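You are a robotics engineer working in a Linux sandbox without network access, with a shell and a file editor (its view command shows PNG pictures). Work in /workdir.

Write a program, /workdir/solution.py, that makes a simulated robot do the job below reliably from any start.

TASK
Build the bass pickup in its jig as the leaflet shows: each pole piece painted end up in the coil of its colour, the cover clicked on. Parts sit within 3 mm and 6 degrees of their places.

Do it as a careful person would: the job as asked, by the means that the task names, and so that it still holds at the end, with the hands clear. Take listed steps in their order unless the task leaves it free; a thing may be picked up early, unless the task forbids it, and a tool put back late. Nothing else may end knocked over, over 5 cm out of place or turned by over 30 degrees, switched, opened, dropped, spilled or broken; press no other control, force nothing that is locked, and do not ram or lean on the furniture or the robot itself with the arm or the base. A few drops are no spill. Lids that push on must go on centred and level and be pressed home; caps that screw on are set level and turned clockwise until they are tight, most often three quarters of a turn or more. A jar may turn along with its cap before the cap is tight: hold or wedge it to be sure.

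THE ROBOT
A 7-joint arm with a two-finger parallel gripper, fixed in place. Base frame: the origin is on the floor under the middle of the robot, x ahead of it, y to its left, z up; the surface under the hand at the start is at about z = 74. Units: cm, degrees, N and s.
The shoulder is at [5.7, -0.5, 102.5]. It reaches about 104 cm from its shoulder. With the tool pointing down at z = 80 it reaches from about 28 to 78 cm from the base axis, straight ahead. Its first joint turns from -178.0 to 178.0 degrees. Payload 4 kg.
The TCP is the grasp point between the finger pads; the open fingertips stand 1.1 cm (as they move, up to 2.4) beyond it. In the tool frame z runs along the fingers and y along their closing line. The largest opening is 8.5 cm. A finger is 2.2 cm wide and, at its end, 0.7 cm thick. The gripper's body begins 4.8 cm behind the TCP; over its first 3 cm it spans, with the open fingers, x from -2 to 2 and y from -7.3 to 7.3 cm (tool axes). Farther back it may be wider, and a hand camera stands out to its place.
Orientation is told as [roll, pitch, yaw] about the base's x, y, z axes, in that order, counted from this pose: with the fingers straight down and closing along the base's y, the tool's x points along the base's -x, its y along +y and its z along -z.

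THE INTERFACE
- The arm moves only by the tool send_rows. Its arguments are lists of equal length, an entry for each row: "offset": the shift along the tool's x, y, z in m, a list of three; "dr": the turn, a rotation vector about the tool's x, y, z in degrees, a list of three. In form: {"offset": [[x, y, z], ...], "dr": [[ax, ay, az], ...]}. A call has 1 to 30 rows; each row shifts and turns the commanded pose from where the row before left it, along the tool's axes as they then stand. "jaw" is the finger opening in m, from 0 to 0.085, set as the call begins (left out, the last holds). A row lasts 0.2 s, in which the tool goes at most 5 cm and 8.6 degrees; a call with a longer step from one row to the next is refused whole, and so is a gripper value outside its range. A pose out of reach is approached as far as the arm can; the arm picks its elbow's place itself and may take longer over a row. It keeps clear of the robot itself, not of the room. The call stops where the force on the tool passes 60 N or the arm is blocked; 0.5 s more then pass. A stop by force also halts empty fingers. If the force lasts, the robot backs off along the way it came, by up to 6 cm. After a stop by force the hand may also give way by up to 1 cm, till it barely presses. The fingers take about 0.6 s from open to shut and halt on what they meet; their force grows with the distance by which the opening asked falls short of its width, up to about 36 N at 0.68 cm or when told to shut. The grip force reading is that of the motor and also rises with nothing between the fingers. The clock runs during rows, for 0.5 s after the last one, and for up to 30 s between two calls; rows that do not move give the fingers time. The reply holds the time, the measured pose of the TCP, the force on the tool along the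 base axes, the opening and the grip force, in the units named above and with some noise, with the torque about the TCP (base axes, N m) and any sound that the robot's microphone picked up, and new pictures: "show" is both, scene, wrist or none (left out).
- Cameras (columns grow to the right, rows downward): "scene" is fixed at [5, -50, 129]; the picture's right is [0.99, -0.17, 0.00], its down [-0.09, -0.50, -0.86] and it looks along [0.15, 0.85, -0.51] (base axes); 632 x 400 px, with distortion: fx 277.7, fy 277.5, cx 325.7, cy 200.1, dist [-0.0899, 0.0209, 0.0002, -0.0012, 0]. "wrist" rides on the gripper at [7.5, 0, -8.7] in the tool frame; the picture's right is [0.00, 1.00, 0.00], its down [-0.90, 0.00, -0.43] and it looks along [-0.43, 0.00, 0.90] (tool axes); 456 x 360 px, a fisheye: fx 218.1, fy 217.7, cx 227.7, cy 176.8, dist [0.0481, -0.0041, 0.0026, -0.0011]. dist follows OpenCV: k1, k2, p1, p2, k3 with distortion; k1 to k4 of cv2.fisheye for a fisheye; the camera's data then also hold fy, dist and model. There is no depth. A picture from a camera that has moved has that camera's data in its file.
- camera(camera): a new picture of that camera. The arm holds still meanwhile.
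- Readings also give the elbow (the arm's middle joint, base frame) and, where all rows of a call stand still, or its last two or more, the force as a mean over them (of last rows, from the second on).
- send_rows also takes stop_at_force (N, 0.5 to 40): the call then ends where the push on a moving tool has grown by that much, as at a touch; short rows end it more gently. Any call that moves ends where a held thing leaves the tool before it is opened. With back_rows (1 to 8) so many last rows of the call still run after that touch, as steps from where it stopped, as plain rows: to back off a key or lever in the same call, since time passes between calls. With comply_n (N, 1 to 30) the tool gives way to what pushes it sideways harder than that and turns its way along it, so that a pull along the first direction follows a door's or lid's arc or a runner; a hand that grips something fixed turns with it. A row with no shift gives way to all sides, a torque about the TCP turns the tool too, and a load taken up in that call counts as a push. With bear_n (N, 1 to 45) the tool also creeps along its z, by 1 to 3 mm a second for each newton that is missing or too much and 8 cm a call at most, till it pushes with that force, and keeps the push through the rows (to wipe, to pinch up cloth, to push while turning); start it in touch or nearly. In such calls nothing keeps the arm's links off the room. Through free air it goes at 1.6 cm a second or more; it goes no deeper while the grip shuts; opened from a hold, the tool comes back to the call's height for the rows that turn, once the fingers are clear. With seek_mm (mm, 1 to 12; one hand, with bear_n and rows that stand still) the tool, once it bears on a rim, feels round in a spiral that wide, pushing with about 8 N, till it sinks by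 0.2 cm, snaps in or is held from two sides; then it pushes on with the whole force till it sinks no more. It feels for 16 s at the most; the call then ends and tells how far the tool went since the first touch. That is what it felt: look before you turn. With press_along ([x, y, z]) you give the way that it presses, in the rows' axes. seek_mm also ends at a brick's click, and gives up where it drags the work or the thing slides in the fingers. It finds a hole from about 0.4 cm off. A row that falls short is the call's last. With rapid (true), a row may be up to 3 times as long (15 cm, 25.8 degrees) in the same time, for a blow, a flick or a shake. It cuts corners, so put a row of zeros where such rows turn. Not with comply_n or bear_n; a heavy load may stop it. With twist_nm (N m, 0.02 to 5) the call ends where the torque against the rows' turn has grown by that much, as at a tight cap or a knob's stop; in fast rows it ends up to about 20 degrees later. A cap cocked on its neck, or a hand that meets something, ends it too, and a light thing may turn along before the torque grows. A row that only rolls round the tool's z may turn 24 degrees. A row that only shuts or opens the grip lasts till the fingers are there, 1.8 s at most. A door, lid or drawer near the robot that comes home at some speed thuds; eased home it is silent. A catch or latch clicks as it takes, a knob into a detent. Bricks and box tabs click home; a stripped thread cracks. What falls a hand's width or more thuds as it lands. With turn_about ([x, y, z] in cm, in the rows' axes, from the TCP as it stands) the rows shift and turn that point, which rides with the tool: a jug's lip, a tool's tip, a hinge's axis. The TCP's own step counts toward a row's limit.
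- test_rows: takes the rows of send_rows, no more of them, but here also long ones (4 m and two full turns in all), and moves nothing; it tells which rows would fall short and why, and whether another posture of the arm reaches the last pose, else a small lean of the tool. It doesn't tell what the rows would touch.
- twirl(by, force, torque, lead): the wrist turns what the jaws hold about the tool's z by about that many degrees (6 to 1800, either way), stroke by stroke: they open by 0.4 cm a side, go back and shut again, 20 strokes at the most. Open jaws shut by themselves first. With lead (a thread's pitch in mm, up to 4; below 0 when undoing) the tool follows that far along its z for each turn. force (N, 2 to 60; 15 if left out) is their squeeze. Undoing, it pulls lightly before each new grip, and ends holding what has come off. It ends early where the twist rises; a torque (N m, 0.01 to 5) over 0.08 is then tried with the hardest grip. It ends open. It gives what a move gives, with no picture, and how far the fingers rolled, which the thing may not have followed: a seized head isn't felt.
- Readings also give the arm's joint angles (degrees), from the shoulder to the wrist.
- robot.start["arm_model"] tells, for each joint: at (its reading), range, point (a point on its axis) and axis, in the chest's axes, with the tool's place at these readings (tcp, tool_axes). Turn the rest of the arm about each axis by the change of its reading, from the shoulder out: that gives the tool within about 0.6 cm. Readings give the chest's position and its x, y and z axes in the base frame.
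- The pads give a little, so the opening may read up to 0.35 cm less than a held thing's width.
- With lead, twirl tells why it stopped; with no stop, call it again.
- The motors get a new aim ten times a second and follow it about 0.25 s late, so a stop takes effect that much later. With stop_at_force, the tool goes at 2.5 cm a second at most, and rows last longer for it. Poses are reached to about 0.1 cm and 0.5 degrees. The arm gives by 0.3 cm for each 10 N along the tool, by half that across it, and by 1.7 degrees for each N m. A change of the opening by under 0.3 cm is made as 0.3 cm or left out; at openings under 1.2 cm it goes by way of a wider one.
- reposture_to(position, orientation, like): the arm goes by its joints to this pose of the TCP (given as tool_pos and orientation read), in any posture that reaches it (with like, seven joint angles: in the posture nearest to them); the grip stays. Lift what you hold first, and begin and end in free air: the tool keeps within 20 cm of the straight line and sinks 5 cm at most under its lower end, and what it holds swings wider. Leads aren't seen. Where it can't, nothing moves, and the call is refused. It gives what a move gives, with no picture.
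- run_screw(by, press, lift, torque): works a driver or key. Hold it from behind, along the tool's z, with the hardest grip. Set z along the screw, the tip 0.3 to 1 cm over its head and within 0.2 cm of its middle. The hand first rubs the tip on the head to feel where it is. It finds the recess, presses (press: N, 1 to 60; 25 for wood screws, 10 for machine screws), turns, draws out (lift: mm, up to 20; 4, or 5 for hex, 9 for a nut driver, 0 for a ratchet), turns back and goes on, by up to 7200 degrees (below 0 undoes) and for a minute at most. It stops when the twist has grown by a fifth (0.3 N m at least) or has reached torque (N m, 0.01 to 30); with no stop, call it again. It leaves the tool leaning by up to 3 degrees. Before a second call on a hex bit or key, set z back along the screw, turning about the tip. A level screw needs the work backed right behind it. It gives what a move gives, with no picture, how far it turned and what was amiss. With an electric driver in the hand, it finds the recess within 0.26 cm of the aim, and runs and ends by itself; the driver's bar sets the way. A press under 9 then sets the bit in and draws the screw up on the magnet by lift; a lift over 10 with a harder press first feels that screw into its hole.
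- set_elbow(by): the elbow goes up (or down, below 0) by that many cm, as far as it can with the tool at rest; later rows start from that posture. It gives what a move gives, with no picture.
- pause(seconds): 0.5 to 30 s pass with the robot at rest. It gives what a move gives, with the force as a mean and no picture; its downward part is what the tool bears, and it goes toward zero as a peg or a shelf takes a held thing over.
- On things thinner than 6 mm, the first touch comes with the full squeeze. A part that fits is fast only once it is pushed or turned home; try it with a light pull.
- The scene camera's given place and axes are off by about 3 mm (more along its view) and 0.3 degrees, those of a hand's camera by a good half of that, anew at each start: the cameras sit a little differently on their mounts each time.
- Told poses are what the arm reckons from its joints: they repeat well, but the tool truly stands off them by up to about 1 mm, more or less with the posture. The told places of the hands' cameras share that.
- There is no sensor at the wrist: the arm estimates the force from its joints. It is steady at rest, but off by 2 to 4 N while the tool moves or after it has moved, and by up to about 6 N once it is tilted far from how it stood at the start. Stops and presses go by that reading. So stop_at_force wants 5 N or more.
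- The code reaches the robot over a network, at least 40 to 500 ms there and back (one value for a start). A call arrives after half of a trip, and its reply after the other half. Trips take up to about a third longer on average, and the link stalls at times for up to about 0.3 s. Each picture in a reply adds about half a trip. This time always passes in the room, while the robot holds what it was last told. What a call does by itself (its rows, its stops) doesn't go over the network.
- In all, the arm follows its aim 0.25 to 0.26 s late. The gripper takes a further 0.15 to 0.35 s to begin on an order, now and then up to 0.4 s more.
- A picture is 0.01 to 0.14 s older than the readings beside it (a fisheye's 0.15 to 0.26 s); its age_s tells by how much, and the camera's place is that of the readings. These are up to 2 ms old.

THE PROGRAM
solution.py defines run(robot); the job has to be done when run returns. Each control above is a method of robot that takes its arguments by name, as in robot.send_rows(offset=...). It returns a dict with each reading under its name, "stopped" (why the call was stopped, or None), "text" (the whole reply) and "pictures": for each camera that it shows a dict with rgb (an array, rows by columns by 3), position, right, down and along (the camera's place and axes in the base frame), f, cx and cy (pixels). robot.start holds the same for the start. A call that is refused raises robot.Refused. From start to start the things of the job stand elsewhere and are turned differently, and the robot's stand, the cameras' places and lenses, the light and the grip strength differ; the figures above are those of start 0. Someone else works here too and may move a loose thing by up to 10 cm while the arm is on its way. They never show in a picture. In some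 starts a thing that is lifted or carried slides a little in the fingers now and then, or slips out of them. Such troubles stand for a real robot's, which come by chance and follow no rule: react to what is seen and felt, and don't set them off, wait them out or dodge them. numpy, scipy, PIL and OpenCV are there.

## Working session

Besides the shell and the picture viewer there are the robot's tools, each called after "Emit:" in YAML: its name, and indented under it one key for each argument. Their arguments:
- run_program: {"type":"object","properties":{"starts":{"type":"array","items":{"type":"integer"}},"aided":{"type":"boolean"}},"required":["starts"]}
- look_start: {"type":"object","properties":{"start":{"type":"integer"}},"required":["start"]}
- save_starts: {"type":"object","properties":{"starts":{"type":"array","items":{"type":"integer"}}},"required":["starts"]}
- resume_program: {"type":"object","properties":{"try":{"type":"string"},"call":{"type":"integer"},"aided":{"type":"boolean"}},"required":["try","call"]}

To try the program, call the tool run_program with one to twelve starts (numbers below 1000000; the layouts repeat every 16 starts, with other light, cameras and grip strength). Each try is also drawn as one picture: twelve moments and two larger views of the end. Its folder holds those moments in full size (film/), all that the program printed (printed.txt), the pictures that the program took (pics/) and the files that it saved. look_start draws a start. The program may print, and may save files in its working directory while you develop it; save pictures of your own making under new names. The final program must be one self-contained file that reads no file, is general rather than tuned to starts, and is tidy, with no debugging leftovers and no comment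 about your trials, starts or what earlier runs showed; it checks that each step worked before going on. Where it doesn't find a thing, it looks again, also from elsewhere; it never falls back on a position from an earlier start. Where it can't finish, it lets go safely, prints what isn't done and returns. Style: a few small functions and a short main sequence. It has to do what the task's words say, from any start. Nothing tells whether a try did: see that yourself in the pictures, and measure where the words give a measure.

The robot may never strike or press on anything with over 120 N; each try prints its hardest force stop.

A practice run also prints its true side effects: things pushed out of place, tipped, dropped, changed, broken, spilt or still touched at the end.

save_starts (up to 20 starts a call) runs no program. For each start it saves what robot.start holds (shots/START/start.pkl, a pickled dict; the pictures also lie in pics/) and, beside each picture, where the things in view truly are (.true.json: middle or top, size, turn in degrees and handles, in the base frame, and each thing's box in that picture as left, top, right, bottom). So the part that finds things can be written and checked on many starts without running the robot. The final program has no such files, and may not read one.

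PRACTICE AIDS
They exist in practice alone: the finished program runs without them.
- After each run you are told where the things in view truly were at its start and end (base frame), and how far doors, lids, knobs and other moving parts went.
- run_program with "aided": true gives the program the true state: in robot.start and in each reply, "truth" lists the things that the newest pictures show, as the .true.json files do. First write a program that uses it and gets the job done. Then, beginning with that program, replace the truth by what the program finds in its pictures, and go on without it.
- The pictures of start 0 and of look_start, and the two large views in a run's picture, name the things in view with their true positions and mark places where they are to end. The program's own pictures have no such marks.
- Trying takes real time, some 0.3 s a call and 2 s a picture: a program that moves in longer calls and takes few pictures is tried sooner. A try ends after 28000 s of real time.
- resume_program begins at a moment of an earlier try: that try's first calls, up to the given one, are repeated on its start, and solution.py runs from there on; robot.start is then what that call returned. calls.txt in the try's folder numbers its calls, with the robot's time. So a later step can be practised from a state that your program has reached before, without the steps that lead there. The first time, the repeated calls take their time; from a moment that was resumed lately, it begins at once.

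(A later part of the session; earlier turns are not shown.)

```bash
cd /workdir; ls; ls dev; wc -l dev/sol.py; cat mk; sed -n 1,330p dev/sol.py
```

```text
dev
mk
pics
runs
shots
solution.py
start0
allshow.py
base.py
brief.py
c1.py
cdrop.py
cfar.py
core.py
d1.py
d2.py
d3.py
d4.py
d5.py
drops.py
dropset.py
e1.py
e2.py
e3.py
ed.py
ends.py
ev.py
judge.py
mont.py
p1.py
p2.py
replay.py
s1.py
showlog.py
slides.py
sol.py
sol_v1.py
sol_v2.py
sol_v3.py
t1.py
t10.py
t11.py
t12.py
t13.py
t2.py
t3.py
t4.py
t5.py
t6.py
t7.py
t8.py
t9.py
trace.py
vis.py
xdrag.py
948 dev/sol.py
#!/bin/bash
cd /workdir; (cat dev/sol.py dev/trace.py; echo "_INJECT = dict($1); _CAP = dict(${2:-pole=4, coil=3, cover=2})") > solution.py; python3 -m py_compile solution.py; rm -rf __pycache__
"""Build a bass pickup in its jig: two coils, eight pole pieces, the cover.

Lengths are in cm and angles in degrees. A pose is a 4 x 4 matrix. A part's frame lies in the
middle of its top face, with x along the part and z up.
"""
from collections import namedtuple
from itertools import islice, product
from operator import itemgetter

import cv2
import numpy as np
from numpy.linalg import inv, norm
from scipy.ndimage import gaussian_filter1d, map_coordinates
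from scipy.optimize import least_squares
from scipy.spatial.transform import Rotation

# tone: weights of red, green and blue under which the top face is brighter than what adjoins it.
# Of several sets of weights, the one that gives the least counts. border: the rim that lacks this tone.
Part = namedtuple('Part', 'name size corner holes tone border', defaults=((), None, 0))
RED, BLUE, CREAM, BRASS = (1, -1.5, .5), (0, -1, 1), (.3, 1, -.7), (.5, .5, -1)
COPPER = ((1, -1.2, 0), (0, 1, -1))
POLE_X, PIN_X, ROW_Y = (-2.88, -.96, .96, 2.88), (-1.92, 1.92), 1.135
POLE_WIDTH, POLE_LENGTH = .96, 2.1
POLE = Part('pole', (POLE_WIDTH, POLE_WIDTH, POLE_LENGTH), POLE_WIDTH / 2)
COIL_HOLES = (*((x, 0, .465) for x in POLE_X), *((x, 0, .175) for x in PIN_X))
BLUE_COIL = Part('blue coil', (8.2, 2.12, 1.4), .5, COIL_HOLES, BLUE)
RED_COIL = Part('red coil', (8.2, 2.12, 1.4), .5, COIL_HOLES, RED)
WINDING = Part('fallen coil', (8.2, 1.4, 2.12), .1, (), COPPER, .2)
COVER = Part('cover', (9.1, 5.1, 1.7), .4, tuple(product(POLE_X, (-ROW_Y, ROW_Y), [.52])), CREAM)
PLATE = Part('base plate', (9.5, 5.52, .3), .1, (), BRASS)
RACK = Part('pole rack', (17, 12, 1.5), .1, (), BRASS)
# The jig's block and its four low walls: sizes, and places in the plate's frame.
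JIG = (((16, 11), (0, 0, -.3)), *(((6.7, .8), (0, y, .4)) for y in (-3.2, 3.2)), *(((.8, 3), (x, 0, .4)) for x in (-5.2, 5.2)))
RACK_HOLES = tuple(product((-6, -2, 2, 6), (-3, 3)))
GRIP_DEPTH = {BLUE_COIL: .6, RED_COIL: .55, WINDING: .9, COVER: .9}

TABLE = 74.
HEIGHTS = {PLATE: 2.9, RACK: 1.5, BLUE_COIL: 2.1, RED_COIL: 2.1, COVER: 2.4}  # of the top faces over the table
RACK_TOP = TABLE + 2.9
CLEAR = TABLE + 9.3
HOVER = 2.5
SURVEYS = [((57, 0), (57, 25), (57, -25)), ((47, -35), (47, -12), (47, 12)), ((63, 35), (63, 12), (63, -12), (63, -35))]
TRIES = 8
TOOL_DOWN = np.diag([-1., 1., -1.])


# Geometry

def frame(place=(0, 0, 0), turn=(0, 0, 0)):
    """The pose with this origin and this rotation vector or matrix."""
    pose = np.eye(4)
    pose[:3, :3] = turn if np.ndim(turn) == 2 else Rotation.from_rotvec(turn, degrees=True).as_matrix()
    pose[:3, 3] = place
    return pose


def apply(pose, points):
    return np.asarray(points, float) @ pose[:3, :3].T + pose[:3, 3]


def unit(vectors):
    return vectors / (norm(vectors, axis=-1, keepdims=True) + 1e-9)


def grid(half, step):
    ticks = np.arange(-half, half + step / 2, step)
    return np.stack(np.broadcast_arrays(ticks[:, None], ticks, 0.), -1)


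def turn_of(pose):
    return Rotation.from_matrix(pose[:3, :3]).as_rotvec(degrees=True)


def hand(place, yaw, lean=(0, 0)):
    """The tool pointing down, turned by yaw and leaning toward the base's (x, y)."""
    return frame(place, (lean[1], -lean[0], 0)) @ frame(turn=(0, 0, yaw)) @ frame(turn=TOOL_DOWN)


def tool_pose(reply):
    turn = Rotation.from_euler('xyz', reply['orientation'], degrees=True).as_matrix()
    return frame(reply['tool_pos'], turn @ TOOL_DOWN)


def tip_depth(opening):
    """How far the fingertips stand beyond the TCP; the fingers swing on parallel links."""
    return np.sqrt(5.715 ** 2 - (opening / 2 - .6) ** 2) - 3.275


def finger_boxes(opening):
    """The x, y and z spans, in the tool frame, of each finger's pad, backing and linkage."""
    tip, side = tip_depth(opening), opening / 2
    one = [((-1.1, 1.1), (side, side + .7), (tip - 3.8, tip)),
           ((-.9, .9), (side, side + 1.3), (tip - 3.8, tip - .8)),
           ((-1.6, 1.6), (side, side + 3.3), (-6, tip - 4.1))]
    return [(x, (sign * y[0], sign * y[1]), z) for x, y, z in one for sign in (1, -1)]


def face_depth(part, x, y):
    """How far these points lie inside the outline of the part's top face."""
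    a, b = abs(x) - part.size[0] / 2 + part.corner, abs(y) - part.size[1] / 2 + part.corner
    return part.corner - np.hypot(np.maximum(a, 0), np.maximum(b, 0)) - np.minimum(np.maximum(a, b), 0)


def depth_in(solids, points):
    """How deep points lie in the bench or in solids, which are (part, pose) pairs."""
    depths = TABLE - points[..., 2]
    for part, pose in solids:
        x, y, z = np.moveaxis(apply(inv(pose), points), -1, 0)
        depths = np.maximum(depths, np.minimum(face_depth(part, x, y), -z))
    return depths


def pole_span(cosine):
    """How wide a pole is in a direction that has this cosine with its axis."""
    return POLE_LENGTH * abs(cosine) + POLE_WIDTH * np.sqrt(max(1 - cosine ** 2, 0))


def pole_axes(axes, sight):
    """For each pole, three directions: across it, away from the eye, and along it away from the eye."""
    across = unit(np.cross(axes, sight))
    return np.stack([across, np.cross(across, axes), axes * np.where((axes * sight).sum(1) < 0, -1, 1)[:, None]], 1)


def pole_skin(turns, lengths):
    """Points on a pole's side, in the directions of pole_axes."""
    turns, lengths = np.broadcast_arrays(np.radians(turns), lengths)
    return np.stack([POLE_WIDTH * np.cos(turns), POLE_WIDTH * np.sin(turns), POLE_LENGTH * lengths], -1).reshape(-1, 3) / 2


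def rims(part):
    """Points on the edges of the top face, and the directions in which they leave that face."""
    x, y = np.array(part.size[:2]) / 2 - part.border
    if part is PLATE:  # the jig's walls mirror the plate everywhere but at its corners
        xs, ys = x - np.linspace(.15, .55, 5), y - np.linspace(.15, .65, 5)
    else:
        xs, ys = np.arange(.15, x - part.corner, .3), np.arange(.1, y - part.corner, .2)
    found = [(a * u, b * y, 0, 0, b, 0) for u, a, b in product(xs, (1, -1), (1, -1))]
    found += [(a * x, b * v, 0, a, 0, 0) for v, a, b in product(ys, (1, -1), (1, -1))]
    for u, v, radius in part.holes:
        for turn in np.linspace(0, 2 * np.pi, 20 if radius > .3 else 8, endpoint=False):
            found.append((u + radius * np.cos(turn), v + radius * np.sin(turn), 0, -np.cos(turn), -np.sin(turn), 0))
    return np.hsplit(np.array(found), 2)


# Seeing

class Shot:
    """A picture of the hand camera, with the table's colour made a neutral 1."""

    def __init__(self, reply, white, mount):
        self.lens = reply['pictures']['wrist']
        self.rgb = (self.lens['rgb'] / white).astype(np.float32)
        self.told = frame(self.lens['position'], np.column_stack([self.lens[k] for k in ('right', 'down', 'along')]))
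        self.camera = self.told @ mount
        self.tool = tool_pose(reply)
        rows, columns = np.indices(self.rgb.shape[:2])
        self.free = np.float32((np.hypot(columns - self.lens['cx'], rows - self.lens['cy']) < 1.05 * self.lens['f'])
                               & (rows < self.lens['cy'] + .57 * self.lens['f']))
        for box in finger_boxes(reply['width']):
            corners = self.project(apply(self.tool, list(product(*box))))
            cv2.fillConvexPoly(self.free, cv2.convexHull(np.int32(corners.round())), 0)

    def project(self, points, camera=None):
        seen = apply(inv(self.camera if camera is None else camera), points)
        radius = np.hypot(seen[..., 0], seen[..., 1]) + 1e-9
        angle = np.arctan2(radius, seen[..., 2])
        scale = angle * np.polyval([*self.lens['dist'][3::-1], 1], angle ** 2) / radius
        return seen[..., :2] * scale[..., None] * (self.lens['f'], self.lens['fy']) + (self.lens['cx'], self.lens['cy'])

    def sees(self, pixels):
        return map_coordinates(self.free, pixels[..., ::-1].T, order=1).T > .99

    def colours(self, points):
        return cv2.remap(self.rgb, np.float32(self.project(points)), None, cv2.INTER_LINEAR)

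    def toned(self, tone):
        return self.rgb if tone is None else (self.rgb @ np.float32(tone).reshape(-1, 3).T).min(-1)

    def flatten(self, tone, plane, half, step):
        """A tone as it lies on a plane: values, where they are seen, and their places on the plane."""
        places = grid(half, step)
        pixels = self.project(apply(plane, places))
        return cv2.remap(self.toned(tone), np.float32(pixels), None, cv2.INTER_LINEAR), self.sees(pixels), places

    def edges(self, tone, points, outward, up, reach):
        """Where the tone falls most steeply near each point: pixels, normals and steepness."""
        pixels = self.project(points)
        along = self.project(points + .01 * np.cross(up, outward)) - pixels
        normals = along[:, ::-1] * (1, -1) / norm(along, axis=1)[:, None]
        normals *= np.sign(((self.project(points + .01 * outward) - pixels) * normals).sum(1))[:, None]
        steps = np.arange(-reach - 1, reach + 1.1, .25)
        line = pixels[:, None] + steps[:, None] * normals[:, None]
        profile = map_coordinates(self.toned(tone), line[..., ::-1].T, order=3, mode='nearest').T
        fall = -4 * gaussian_filter1d(profile, 2.5, order=1, mode='nearest')
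        peak = 4 + fall[:, 4:-4].argmax(1)
        a, b, c = (fall[np.arange(len(peak)), peak + k] for k in (-1, 0, 1))
        found = pixels + (steps[peak] + np.clip((a - c) / np.minimum(a - 2 * b + c, -1e-9), -2, 2) / 8)[:, None] * normals
        return found, normals, b * (b >= np.maximum(a, c)), self.sees(pixels) & self.sees(found)


def matches(shot, part, plane, reach, yaws=range(0, 180, 5)):
    """How well the part's top face matches the picture at places on a plane, and at which yaw."""
    margin = 0 if part is COVER else .4 + part.size[1] / 8
    step = min(part.size[1] / 10, .4)
    span = round((np.hypot(*part.size[:2]) / 2 + margin) / step)
    tone, seen, places = shot.flatten(part.tone, plane, reach + span * step, step)
    tone = np.float32(np.maximum(tone, 0) * seen)
    x, y = np.mgrid[-span:span + 1, -span:span + 1] * step
    scores = []
    for yaw in np.radians(yaws):
        u, v = x * np.cos(yaw) + y * np.sin(yaw), y * np.cos(yaw) - x * np.sin(yaw)
        depth = face_depth(part, u, v) - part.border
        window = np.float32(depth > -margin)
        window /= window.sum()
        for hx, hy, r in part.holes:
            depth = np.minimum(depth, np.hypot(u - hx, v - hy) - r)
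        model = np.clip(depth / step / 2 + .5, 0, 1)
        model -= (model * window).sum()
        model /= np.sqrt((model ** 2 * window).sum())
        match, mean, square = (cv2.matchTemplate(a, np.float32(b), cv2.TM_CCORR)
                               for a, b in ((tone, model * window), (tone, window), (tone ** 2, window)))
        scores.append(match / np.sqrt(np.maximum(square - mean ** 2, 0) + .05 ** 2))
    return np.max(scores, 0), places[span:-span, span:-span], np.array(yaws)[np.argmax(scores, 0)]


def search(shot, part, plane, reach, limit=np.inf, **options):
    """The part's likeliest pose on a plane, short of x = limit, and its score from 0 to 1."""
    scores, places, yaws = matches(shot, part, plane, reach, **options)
    scores[apply(plane, places)[..., 0] > limit] = 0
    best = np.unravel_index(scores.argmax(), scores.shape)
    return plane @ frame(places[best], (0, 0, yaws[best])), scores[best]


def fit(shots, part, guess, spread):
    """The pose that lays the part's edges on those seen, and the share of them that agree.

    spread tells how far the guess may be off: along and about the part's x, y and z.
    """
    points, outward = rims(part)
    change = np.zeros(6)

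    def pose(change):
        return guess @ frame(change[:3] * spread[:3], change[3:] * spread[3:])

    def misses(change):
        placed = apply(pose(change), points)
        return np.concatenate([((shot.project(placed) - found) * normals).sum(1)
                               for shot, (found, normals, _, _) in zip(shots, edges)])

    for reach in (4, 3, 2, 2):
        now = pose(change)
        edges = [shot.edges(part.tone, apply(now, points), outward @ now[:3, :3].T, now[:3, 2], reach) for shot in shots]
        steep, seen = (np.concatenate([edge[k] for edge in edges]) for k in (2, 3))
        weights = seen * np.clip(steep / .04, 0, 1)
        change = least_squares(lambda c: np.r_[weights * np.arctan(misses(c) * 2 / reach) * reach, c], change).x
    agree = (abs(misses(change)) < .8) & (weights > .3)
    return pose(change), agree.sum() / max(seen.sum(), len(seen) / 2)


def best_fit(shots, part, guesses, spread):
    """The best of the fits from these guesses, and from a hole farther to either side, where a part looks much alike."""
    pose = max((fit(shots, part, guess, spread) for guess in guesses), key=itemgetter(1))[0]
    return max((fit(shots, part, pose @ frame((x, 0, 0)), spread) for x in (0, *PIN_X)), key=itemgetter(1))


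def paint(shot, tone, point):
    """Above 0 where the point shows red or blue paint, as the tone asks; below 0 for bare metal."""
    colour = shot.colours(point[None, None])[0, 0]
    return colour[np.argmax(tone)] / (colour.sum() + .01) - .4


def dots(shot, tone, plane, reach):
    """The middles of the painted pole ends that show on a plane."""
    values, seen, places = shot.flatten(tone, plane, reach + .8, .05)
    smooth = cv2.GaussianBlur(values, (0, 0), 2)
    peaks = (smooth == cv2.dilate(smooth, np.ones((25, 25)))) & (smooth > .04)
    radius = np.hypot(*np.mgrid[-16:17, -16:17]) * .05
    found = []
    for row, column in np.argwhere(peaks[16:-16, 16:-16]):
        near = np.s_[row:row + 33, column:column + 33]
        around = smooth[near][(radius > .7) & (radius < .8)]
        peak, ground = smooth[near][16, 16], np.median(around)
        if peak - ground > .08 and around.max() < .6 * peak + .4 * ground and seen[near][radius < .5].all():
            weights = np.clip((values[near] - ground) / (peak - ground) - .4, 0, .3) * (radius < .7)
            if 70 < (weights > 0).sum() < 400:
                found.append(np.tensordot(weights, places[near], 2) / weights.sum())
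    return [dot for dot in apply(plane, np.reshape(found, (-1, 3))) if paint(shot, tone, dot) > 0]


def shows_end(shot, coil, top):
    """Whether the coil's colour shows at this place about as strongly as round it, as it does not in an empty hole."""
    values, _, places = shot.flatten(coil.tone, frame(top), .9, .05)
    return values[norm(places, axis=-1) < .18].mean() > .6 * np.percentile(values, 75)


def difference(before, after, plane):
    """Where on a plane two pictures from one spot differ (above 0), agree (below 0) or do not show it (0)."""
    (old, seen, _), (new, also, _) = (shot.flatten(None, plane, 24, .15) for shot in (before, after))
    seen &= also
    old, new = (np.sqrt(a / np.median(a[seen]) + .02) for a in (old, new))
    new -= (cv2.medianBlur(np.uint8(np.clip(128 + 400 * (new - old), 0, 255)), 35) - np.float32(128)) / 400
    near = cv2.getStructuringElement(cv2.MORPH_CROSS, (3, 3))
    miss = np.maximum(new - cv2.dilate(old, near) - .05, cv2.erode(old, near) - new).max(-1)  # a shadow's going is no change
    return np.float32(np.clip((miss - .02) / .06, 0, 1) - .2) * seen


def pole_likeness(shot, middles, axes):
    """How much the picture looks like poles with these middles and axes: lengthwise stripes in an outline."""
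    sight = unit(middles - shot.camera[:3, 3])
    basis = pole_axes(axes, sight)
    arc, lengths = np.array([20, 45, 75, 105, 135, 160]), np.linspace(-.85, .85, 7)
    outline, ahead = (middles[:, None] + np.r_[pole_skin([[0], [180]], lengths + k / 99), pole_skin([k - arc, k + arc], [[1], [-1]])] @ basis
                      for k in (0, 1))
    normals = unit(np.cross(sight[:, None], ahead - outline))
    inner, outer = (np.sqrt(shot.colours(outline + step * normals) + .02) for step in (-.07, .07))
    skin = np.sqrt(shot.colours(middles[:, None] + pole_skin(np.linspace(-140, -40, 7)[:, None], lengths) @ basis) + .02)
    skin = skin.reshape(-1, 7, 7, 3)
    edges, stripes, blots = (np.tanh(norm(steps, axis=-1) / .1).reshape(len(axes), -1).mean(1)
                             for steps in (outer - inner, np.diff(skin.mean(2), axis=1), np.diff(skin, axis=2) / 2))
    return edges + stripes / 2 - blots


def fit_pole(shots, guess, solids):
    """The middle and the axis of the pole that best fits the pictures and rests on something, and its score."""
    random = np.random.default_rng(0)
    tries = np.c_[guess + .45 * random.normal(size=(4000, 3)), random.normal(size=(4000, 3)) * np.tile([(1, 1, 1), (1, 1, 0)], (2000, 1))]
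    for spread in .25 * .75 ** np.arange(10):
        middles, axes = tries[:, :3], unit(tries[:, 3:])
        skin = middles[:, None] + pole_skin(np.arange(0, 360, 45)[:, None], np.linspace(-1, 1, 4)) @ pole_axes(axes, (0, .001, 1))
        scores = np.mean([pole_likeness(shot, middles, axes) for shot in shots], 0)
```

```bash
cd /workdir; sed -n 330,680p dev/sol.py
```

```text
        scores = np.mean([pole_likeness(shot, middles, axes) for shot in shots], 0)
        scores -= .3 * np.minimum(abs(depth_in(solids, skin).max(1)), 1) + .15 * norm((middles - guess)[:, :2], axis=1) ** 2
        best = np.c_[middles, axes][np.argsort(-scores)[:60]]
        tries = np.r_[best, np.repeat(best, 10, 0) + spread * random.normal(size=(600, 6))]
    return best[0, :3], best[0, 3:], scores.max()


# Moving

class Unfinished(Exception):
    """A step of the job could not be done."""


def yaw_and_lean(tool):
    """The inverse of hand()."""
    axis = tool[:3, 2]
    sideways = max(norm(axis[:2]), 1e-9)
    lean = axis[:2] / sideways * np.degrees(np.arctan2(sideways, -axis[2]))
    return np.r_[-turn_of(inv(hand((0, 0, 0), 0, lean)) @ tool)[2] % 360, lean]


def raised(pose, by):
    return frame((0, 0, by)) @ pose


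def lifted(tool):
    """The tool straight above, at the height at which it and its load clear the work."""
    return raised(tool, max(CLEAR - tool[2, 3], 0))


class Arm:
    """The robot, with the pose that it was last told and the hand camera's calibration."""

    def __init__(self, robot):
        self.robot, self.reply = robot, robot.start
        self.aim = self.pose
        self.shoulder = np.add(robot.start['chest position'], (6, 0, 0))
        self.white, self.mount, self.heard, self.tried = None, np.eye(4), '', []

    @property
    def pose(self):
        return tool_pose(self.reply)

    @property
    def opening(self):
        return self.reply['width']

    @property
    def stopped(self):
        return bool(self.reply['stopped']) or 'out of reach' in self.reply['text']

    def holds(self, part):
        return self.opening > part.size[1] - .45

    def reaches(self, tool):
        return norm(apply(tool, (0, 0, -30.95)) - self.shoulder) < 72.3

    def doubt(self, pose):
        """A cost for aiming at a place that has been tried before."""
        return 15 * sum(norm((pose - old)[:3, 3]) < .8 for old in self.tried)

    def outward(self, point):
        return unit((point - self.shoulder)[:2])

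    def home(self):
        """Take up a posture with the elbow up and all joints far from their ends."""
        place = (50, 0, TABLE + 26)
        self.move(raised(self.aim, max(place[2] - self.aim[2, 3], 0)))
        try:
            self.reply = self.robot.reposture_to(position=place, orientation=[0, 0, 180], like=[0, 25, 0, 80, 0, 75, 0])
        except self.robot.Refused as reason:
            print('Going on in the present posture:', reason)
        self.aim = self.pose

    def move(self, goal, step=4., rest=0, **options):
        """Go straight to a pose, never turning through yaw 0. Tells whether the arm was stopped."""
        start, end = (np.r_[pose[:3, 3], yaw_and_lean(pose)] for pose in (self.aim, goal))
        way = end - start
        count = int(max(norm(way[:3]) / step, norm(way[3:]) / 7)) + 1
        shares = np.minimum(np.arange(count + rest + 1) / count, 1)
        for first in range(0, count + rest, 30):
            poses = [hand(point[:3], point[3], point[4:]) for point in start + shares[first:first + 31, None] * way]
            rows = [inv(a) @ b for a, b in zip(poses, poses[1:])]
            self.reply = self.robot.send_rows(offset=[(row[:3, 3] / 100).tolist() for row in rows],
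                                              dr=[turn_of(row).tolist() for row in rows], **options)
            self.aim = poses[-1]
            self.heard += str(self.reply.get('heard', ''))
            if self.stopped or 'bear_n' in options:
                self.aim = self.pose
                if "row's line" in self.reply['text'] and norm(way[3:]) < .01:
                    along = unit(way[:3])
                    self.aim = frame(start[:3] + along * (along @ (self.pose[:3, 3] - start[:3])), goal[:3, :3])
                break
        return self.stopped

    def travel(self, goal, **options):
        """Go to a pose, over the work and not through it."""
        for pose in (self.aim, goal):
            if pose[2, 3] < CLEAR - .1 and norm((goal - self.aim)[:2, 3]) > .5 and self.move(lifted(pose)):
                return True
        return self.move(goal, **options)

    def jaws(self, opening):
        self.move(self.aim, rest=3, jaw=opening / 100)

    def look(self, goal, opening=None):
        """Go to a pose and take a picture there."""
        self.travel(goal, rest=2, show='wrist', **({'jaw': opening / 100} if opening else {}))
        if 'wrist' not in self.reply['pictures']:
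            self.move(self.aim, rest=2, show='wrist')
        drift = inv(self.aim) @ self.pose
        self.aim = self.aim @ frame(.4 * drift[:3, 3], .4 * turn_of(drift))
        if self.white is None:
            self.white = np.median(self.reply['pictures']['wrist']['rgb'][40:300, 60:400], axis=(0, 1))
        return Shot(self.reply, self.white, self.mount)

    def view(self, point, yaw, ahead=5., above=7.):
        """Look at a point that lies below the fingers, toward the camera; leans out if it is far."""
        poses = [hand(point, yaw, self.outward(point) * lean) @ frame((-ahead, 0, -above)) for lean in range(0, 46, 2)]
        return self.look(next(filter(self.reaches, poses), poses[-1]), 8.5)


# Finding things

def overview(arm, places, spots, wanted):
    """Look down on the bench from these spots, and note where the things show best."""
    shots = [arm.look(hand((*spot, TABLE + 20), 180, (20, 0)), 8.5) for spot in spots]
    for part, height in HEIGHTS.items():
        if part in places and (part is PLATE or is_seated(places, part)):
            continue
        found = [search(shot, part, frame((*shot.camera[:2, 3], TABLE + height)), 24, far_end(places)) for shot in shots]
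        pose, score = max(found, key=itemgetter(1))
        if score > (.85 if part is PLATE else .25 if part is wanted else .5):
            places[part] = pose


def locate(arm, places, part, measure):
    """Measure a thing where it was last seen; if that fails, look over the bench for it and try again."""
    for spots in [()] + SURVEYS:
        if spots:
            overview(arm, places, spots, part)
        pose = measure(arm, places, part) if part in places else None
        if pose is not None:
            places[part] = pose
            return pose
        places.pop(part, None)
    raise Unfinished(f'the {part.name} was not found')


def measure_plate(arm, places, part):
    shot = arm.view(places[part][:3, 3], 90, 6.5, 6.5)
    pose, share = fit([shot], part, search(shot, part, frame(places[part][:3, 3]), 3)[0], (.3, .3, .1, 0, 0, 3))
    far_side_first = pose @ frame(turn=(0, 0, 0 if pose[0, 1] > 0 else 180))
    return far_side_first if share > .7 else None


def measure_loose(arm, places, part):
    """A coil's or the cover's pose, however it leans, from above and from either side of it."""
    spot, spread = places[part][:2, 3], (.5, .5, .6, 0 if part is WINDING else 12, 6, 4)
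    shot = arm.view(np.r_[spot, TABLE + 3], 180, 6.5, 10)
    planes = [frame((*spot, TABLE + height)) for height in np.arange(1.4, 6.4, .7)]
    guesses = [search(shot, part, plane, 10, far_end(places))[0] for plane in planes]
    pose, share = best_fit([shot], part, guesses, spread)
    if share > .5:
        shots = [arm.view(pose[:3, 3] + side * pose[:3, 1] * (1, 1, 0), 180) for side in (-4, 4)]
        pose, share = best_fit(shots, part, [pose, *guesses], spread)
    return pose if share > .6 else None


def side_of(coil_pose):
    """The frame of a coil's winding on its +y side."""
    return coil_pose @ frame((0, BLUE_COIL.size[1] / 2, -BLUE_COIL.size[2] / 2), (-90, 0, 0))


def measure_coil(arm, places, coil):
    """A coil's pose by its flange or, if it has fallen on its side, by its winding; its +y side is the higher."""
    pose = measure_loose(arm, places, coil)
    if pose is not None:
        return pose @ frame(turn=(0, 0, 180 * (pose[2, 1] < 0)))
    side = measure_loose(arm, {**places, WINDING: places[coil]}, WINDING)
    if side is None:
        return None
    faces_jig = side[:2, 1] @ (side - places[PLATE])[:2, 3] > 0
    return side @ frame(turn=(0, 0, 180 * faces_jig)) @ inv(side_of(np.eye(4)))


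def measure_rack(arm, places, part):
    """The rack's pose; its poles' painted ends, seen from all round, also calibrate the camera."""
    guess = search(arm.view(places[part][:3, 3], 180, 5, 8), part, frame(places[part][:3, 3]), 6)[0]
    plane = frame((*guess[:2, 3], RACK_TOP))
    shots = [arm.view(plane[:3, 3], *view) for view in ((90, 1.5, 6.5), (180, 1.5, 6.5), (180, 7, 6.5), (270, 1.5, 6.5))]
    seen = [(shot, dot, k) for shot in shots for tone in (RED, BLUE) for dot in dots(shot, tone, plane, 9)
            for k, top in enumerate(rack_tops(guess)) if norm(dot - top) < 1.2]

    def poses(change):
        return frame(change[:3] * .2, change[3:6] * .2), guess @ frame((*change[6:8], 0), (0, 0, 3 * change[8]))

    def misses(change):
        mount, rack = poses(change)
        tops = rack_tops(rack) + np.pad(.1 * change[9:].reshape(-1, 2), ((0, 0), (0, 1)))
        return np.r_[change, 4 * np.ravel([shot.project(tops[k], shot.told @ mount) - shot.project(dot) for shot, dot, k in seen])]

    best = least_squares(misses, np.zeros(9 + 2 * len(RACK_HOLES)), loss='soft_l1')
    if len(seen) < 16 or best.fun.std() > 4:
        return None
    arm.mount, rack = poses(best.x)
    return rack


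def far_end(places):
    """The x beyond which the leaflet stands, whose drawings look like the parts."""
    return places[PLATE][0, 3] + 13 if PLATE in places else np.inf


def rack_tops(rack):
    return apply(rack, [(x, y, RACK_TOP - rack[2, 3]) for x, y in RACK_HOLES])


def seat_of(places, part):
    """Where a coil or the cover is to end."""
    return places[PLATE] @ frame((0, {BLUE_COIL: ROW_Y, RED_COIL: -ROW_Y, COVER: 0}[part], part.size[2]))


def solids_in(places, but=None):
    """What stands on the bench, as (part, pose) pairs."""
    jig = [(Part('jig', size, 0), places[PLATE] @ frame(place)) for size, place in JIG]
    leaflet = (Part('leaflet', (60, 120), 0), frame((*places[PLATE][:2, 3] + (15, 0), TABLE), (0, -54, 0)))
    return jig + [leaflet] + [(part, pose) for part, pose in places.items() if part is not but]


def is_seated(places, part):
    if part not in (BLUE_COIL, RED_COIL, COVER):
        return False
    ends = [(x * part.size[0] / 2, 0, 0) for x in (-1, 1)]
    return norm(np.sort(apply(inv(seat_of(places, part)) @ places[part], ends), axis=0) - ends, axis=1).max() < .4


# Handling

def intrusion(tool, opening, solids):
    """How deep the hand would reach into the bench or into solids."""
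    boxes = finger_boxes(opening) + [((-4, 4), (-7.3, 7.3), (-8, -4.8)), ((4, 9.5), (-2.5, 2.5), (-11, -6.5))]
    points = [point for box in boxes for point in product(*map(np.linspace, *zip(*box), (3, 4, 9)))]
    return depth_in(solids, apply(tool, points)).max()


def best_grip(arm, grips, solids):
    """The best of grips given as (cost, tool pose, opening); want of room and earlier tries add to their cost."""
    best = (np.inf, None, None)
    for cost, tool, opening in sorted(grips, key=itemgetter(0)):
        if cost < min(best[0], 60) and 30 < yaw_and_lean(tool)[0] < 330 and arm.reaches(lifted(tool)):
            cost += 100 * max(intrusion(tool, opening, solids) + .2, 0) + arm.doubt(tool)
            best = min(best, (cost, tool, opening), key=itemgetter(0))
    return best


def side_grips(part, pose):
    """Ways to grip a coil or the cover by its long sides; the squarer, the less they cost."""
    skews = np.r_[np.linspace(0, -np.degrees(np.arcsin(pose[2, 1])), 4), np.divide((-35, -18, 18, 35), part.size[1])]
    pitches = (0, -5, 5, -10, 10, -15, 15, -22, 22, -30, 30)
    for flip, shift, pitch, skew, play in product((0, 180), (0, -1, 1, -2, 2), pitches, skews, (1.2, .7)):
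        depth = GRIP_DEPTH[part] + .006 * part.size[1] * abs(skew)
        tool = pose @ frame((shift, 0, -depth), (skew, pitch, 0)) @ hand((0, 0, tip_depth(part.size[1])), flip)
        cost = 3 * abs(shift) + abs(pitch) + 1.5 * abs(skew) - 4 * play + abs(yaw_and_lean(tool)[0] - 150) / 60
        yield cost, tool, part.size[1] + play


def pole_grips(middle, axis, others):
    """Ways to grip a stray pole, and none of the others; the squarer and the fuller, the less they cost."""
    heading = np.degrees(np.arctan2(axis[1], axis[0]))
    leans = [(0, 0), *(lean for tilt in (-20, -10, 10, 20) for lean in ((tilt, 0), (0, tilt)))]
    line = np.linspace(-.5, .5, 21) * POLE_LENGTH
    for yaw, lean in product(np.arange(0, 360, 22.5), leans):
        over = hand(middle, heading + yaw, lean)
        x, y, z = axis @ over[:3, :3]
        for shift, depth, play in product((0, -.5, .5, -1, 1), (.6, .75, .9), (1.1, .6)):
            tip = depth - pole_span(z) / 2
            tool = over @ frame((shift, 0, tip - tip_depth(pole_span(y))))
            touch = np.count_nonzero((abs(line * x - shift) < 1.1) & (line * z < tip - .1)) / 10
            cost = 40 * abs(y) * np.sqrt(abs(1 - y * y)) + 3 * abs(y) + norm(lean) / 4 + 2 * abs(shift) - 4 * play
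            if touch > .3 and not (abs(apply(inv(tool), others)) < (1.6, .8, 2.5)).all(1).any():
                yield cost - 12 * min(touch, 1.2) - 15 * depth, tool, pole_span(y) + play


def close_on(arm, tool, least, most):
    """Go down to a pose and grip; lets go again unless the width of what is held lies in this range."""
    start, opening = arm.aim, arm.opening
    arm.move(tool, step=.3, stop_at_force=8)
    if norm((arm.pose - tool)[:3, 3]) < .3:
        arm.jaws(0)
        if least < arm.opening < most:
            return True
        arm.jaws(opening)
    arm.tried.append(tool)
    arm.move(start)
    return False


def presses(arm, part, pose):
    """Ways to set the shut fingers on a part's top, given like grips."""
    heading = np.degrees(np.arctan2(pose[1, 0], pose[0, 0]))
    for yaw, x, y, lean in product(range(0, 360, 90), (0, -2, 2), (0, -.2, .2), range(0, 45, 5)):
        spot = apply(pose, (x, y * part.size[1], 0))
        tool = hand(spot, heading + yaw, arm.outward(spot) * lean) @ frame((0, 0, -tip_depth(0)))
        yield 2 * abs(x) + 10 * abs(y) + lean / 3 + abs(yaw_and_lean(tool)[0] - 180) / 60, tool, 0


def drag(arm, part, pose, solids):
    """Press on a coil or the cover and slide it a little way, to where it is best gripped."""
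    def cost(way):
        path = [frame(way * share) @ pose for share in (1 / 3, 2 / 3, 1)]
        underside = np.array([apply(there, grid(.5, .25) * part.size + (0, 0, .3 - part.size[2])) for there in path])
        return (best_grip(arm, side_grips(part, path[-1]), solids)[0] + 100 * np.maximum(depth_in(solids, underside).max((1, 2)), 0).mean()
                + 2 * norm(way) + way[:2] @ arm.outward(pose[:3, 3]) + arm.doubt(path[-1]))

    way = min((apply(frame(turn=(0, 0, yaw)), (far, 0, 0)) for yaw, far in product(range(0, 360, 45), (2.5, 6))), key=cost)
    tool = best_grip(arm, presses(arm, part, pose), solids)[1]
    if tool is None:
        raise Unfinished(f'the {part.name} is out of reach')
    arm.tried.append(frame(way) @ pose)
    if not arm.travel(raised(tool, 1.5), jaw=0, rest=1):
        arm.move(raised(tool, -.5), step=.1, stop_at_force=5)
        arm.move(frame(way) @ arm.aim, step=.3, bear_n=8, press_along=(-arm.aim[2, :3]).tolist())
        arm.move(raised(arm.aim, HOVER), step=1)


def squared(held):
    """The pose in the tool frame that a part takes when the jaws close on its sides."""
    along, across = unit(held[:3, 0] * (1, 0, 1)), (0, np.sign(held[1, 1]), 0)
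    return frame(held[:3, 3] * (1, 0, 1), np.column_stack([along, across, np.cross(along, across)]))


def pick_loose(arm, part, pose, solids):
    """Take up a coil or the cover. Gives its pose in the tool frame, or None if it is not held."""
    cost, tool, opening = best_grip(arm, side_grips(part, pose), solids)
    if cost + arm.doubt(pose) > 20:
        return drag(arm, part, pose, solids)
    arm.tried.append(pose)
    shot = arm.look(tool @ frame((0, 0, -HOVER)), opening)
    now, share = best_fit([shot], part, [pose], (.3, .3, .05, 1, 1, 2))
    unmoved = share > .6 and norm((now - pose)[:3, 3]) < 1
    if unmoved and close_on(arm, now @ inv(pose) @ tool, part.size[1] - .4, part.size[1] + .22):
        return squared(inv(arm.pose) @ now)
    return None


def insert(arm, held, seat, entry, release):
    """Lower a held part into its seat, feeling for the way in if it catches.

    entry and release are the heights over the seat at which it can catch and at which it can be let go.
    """
```

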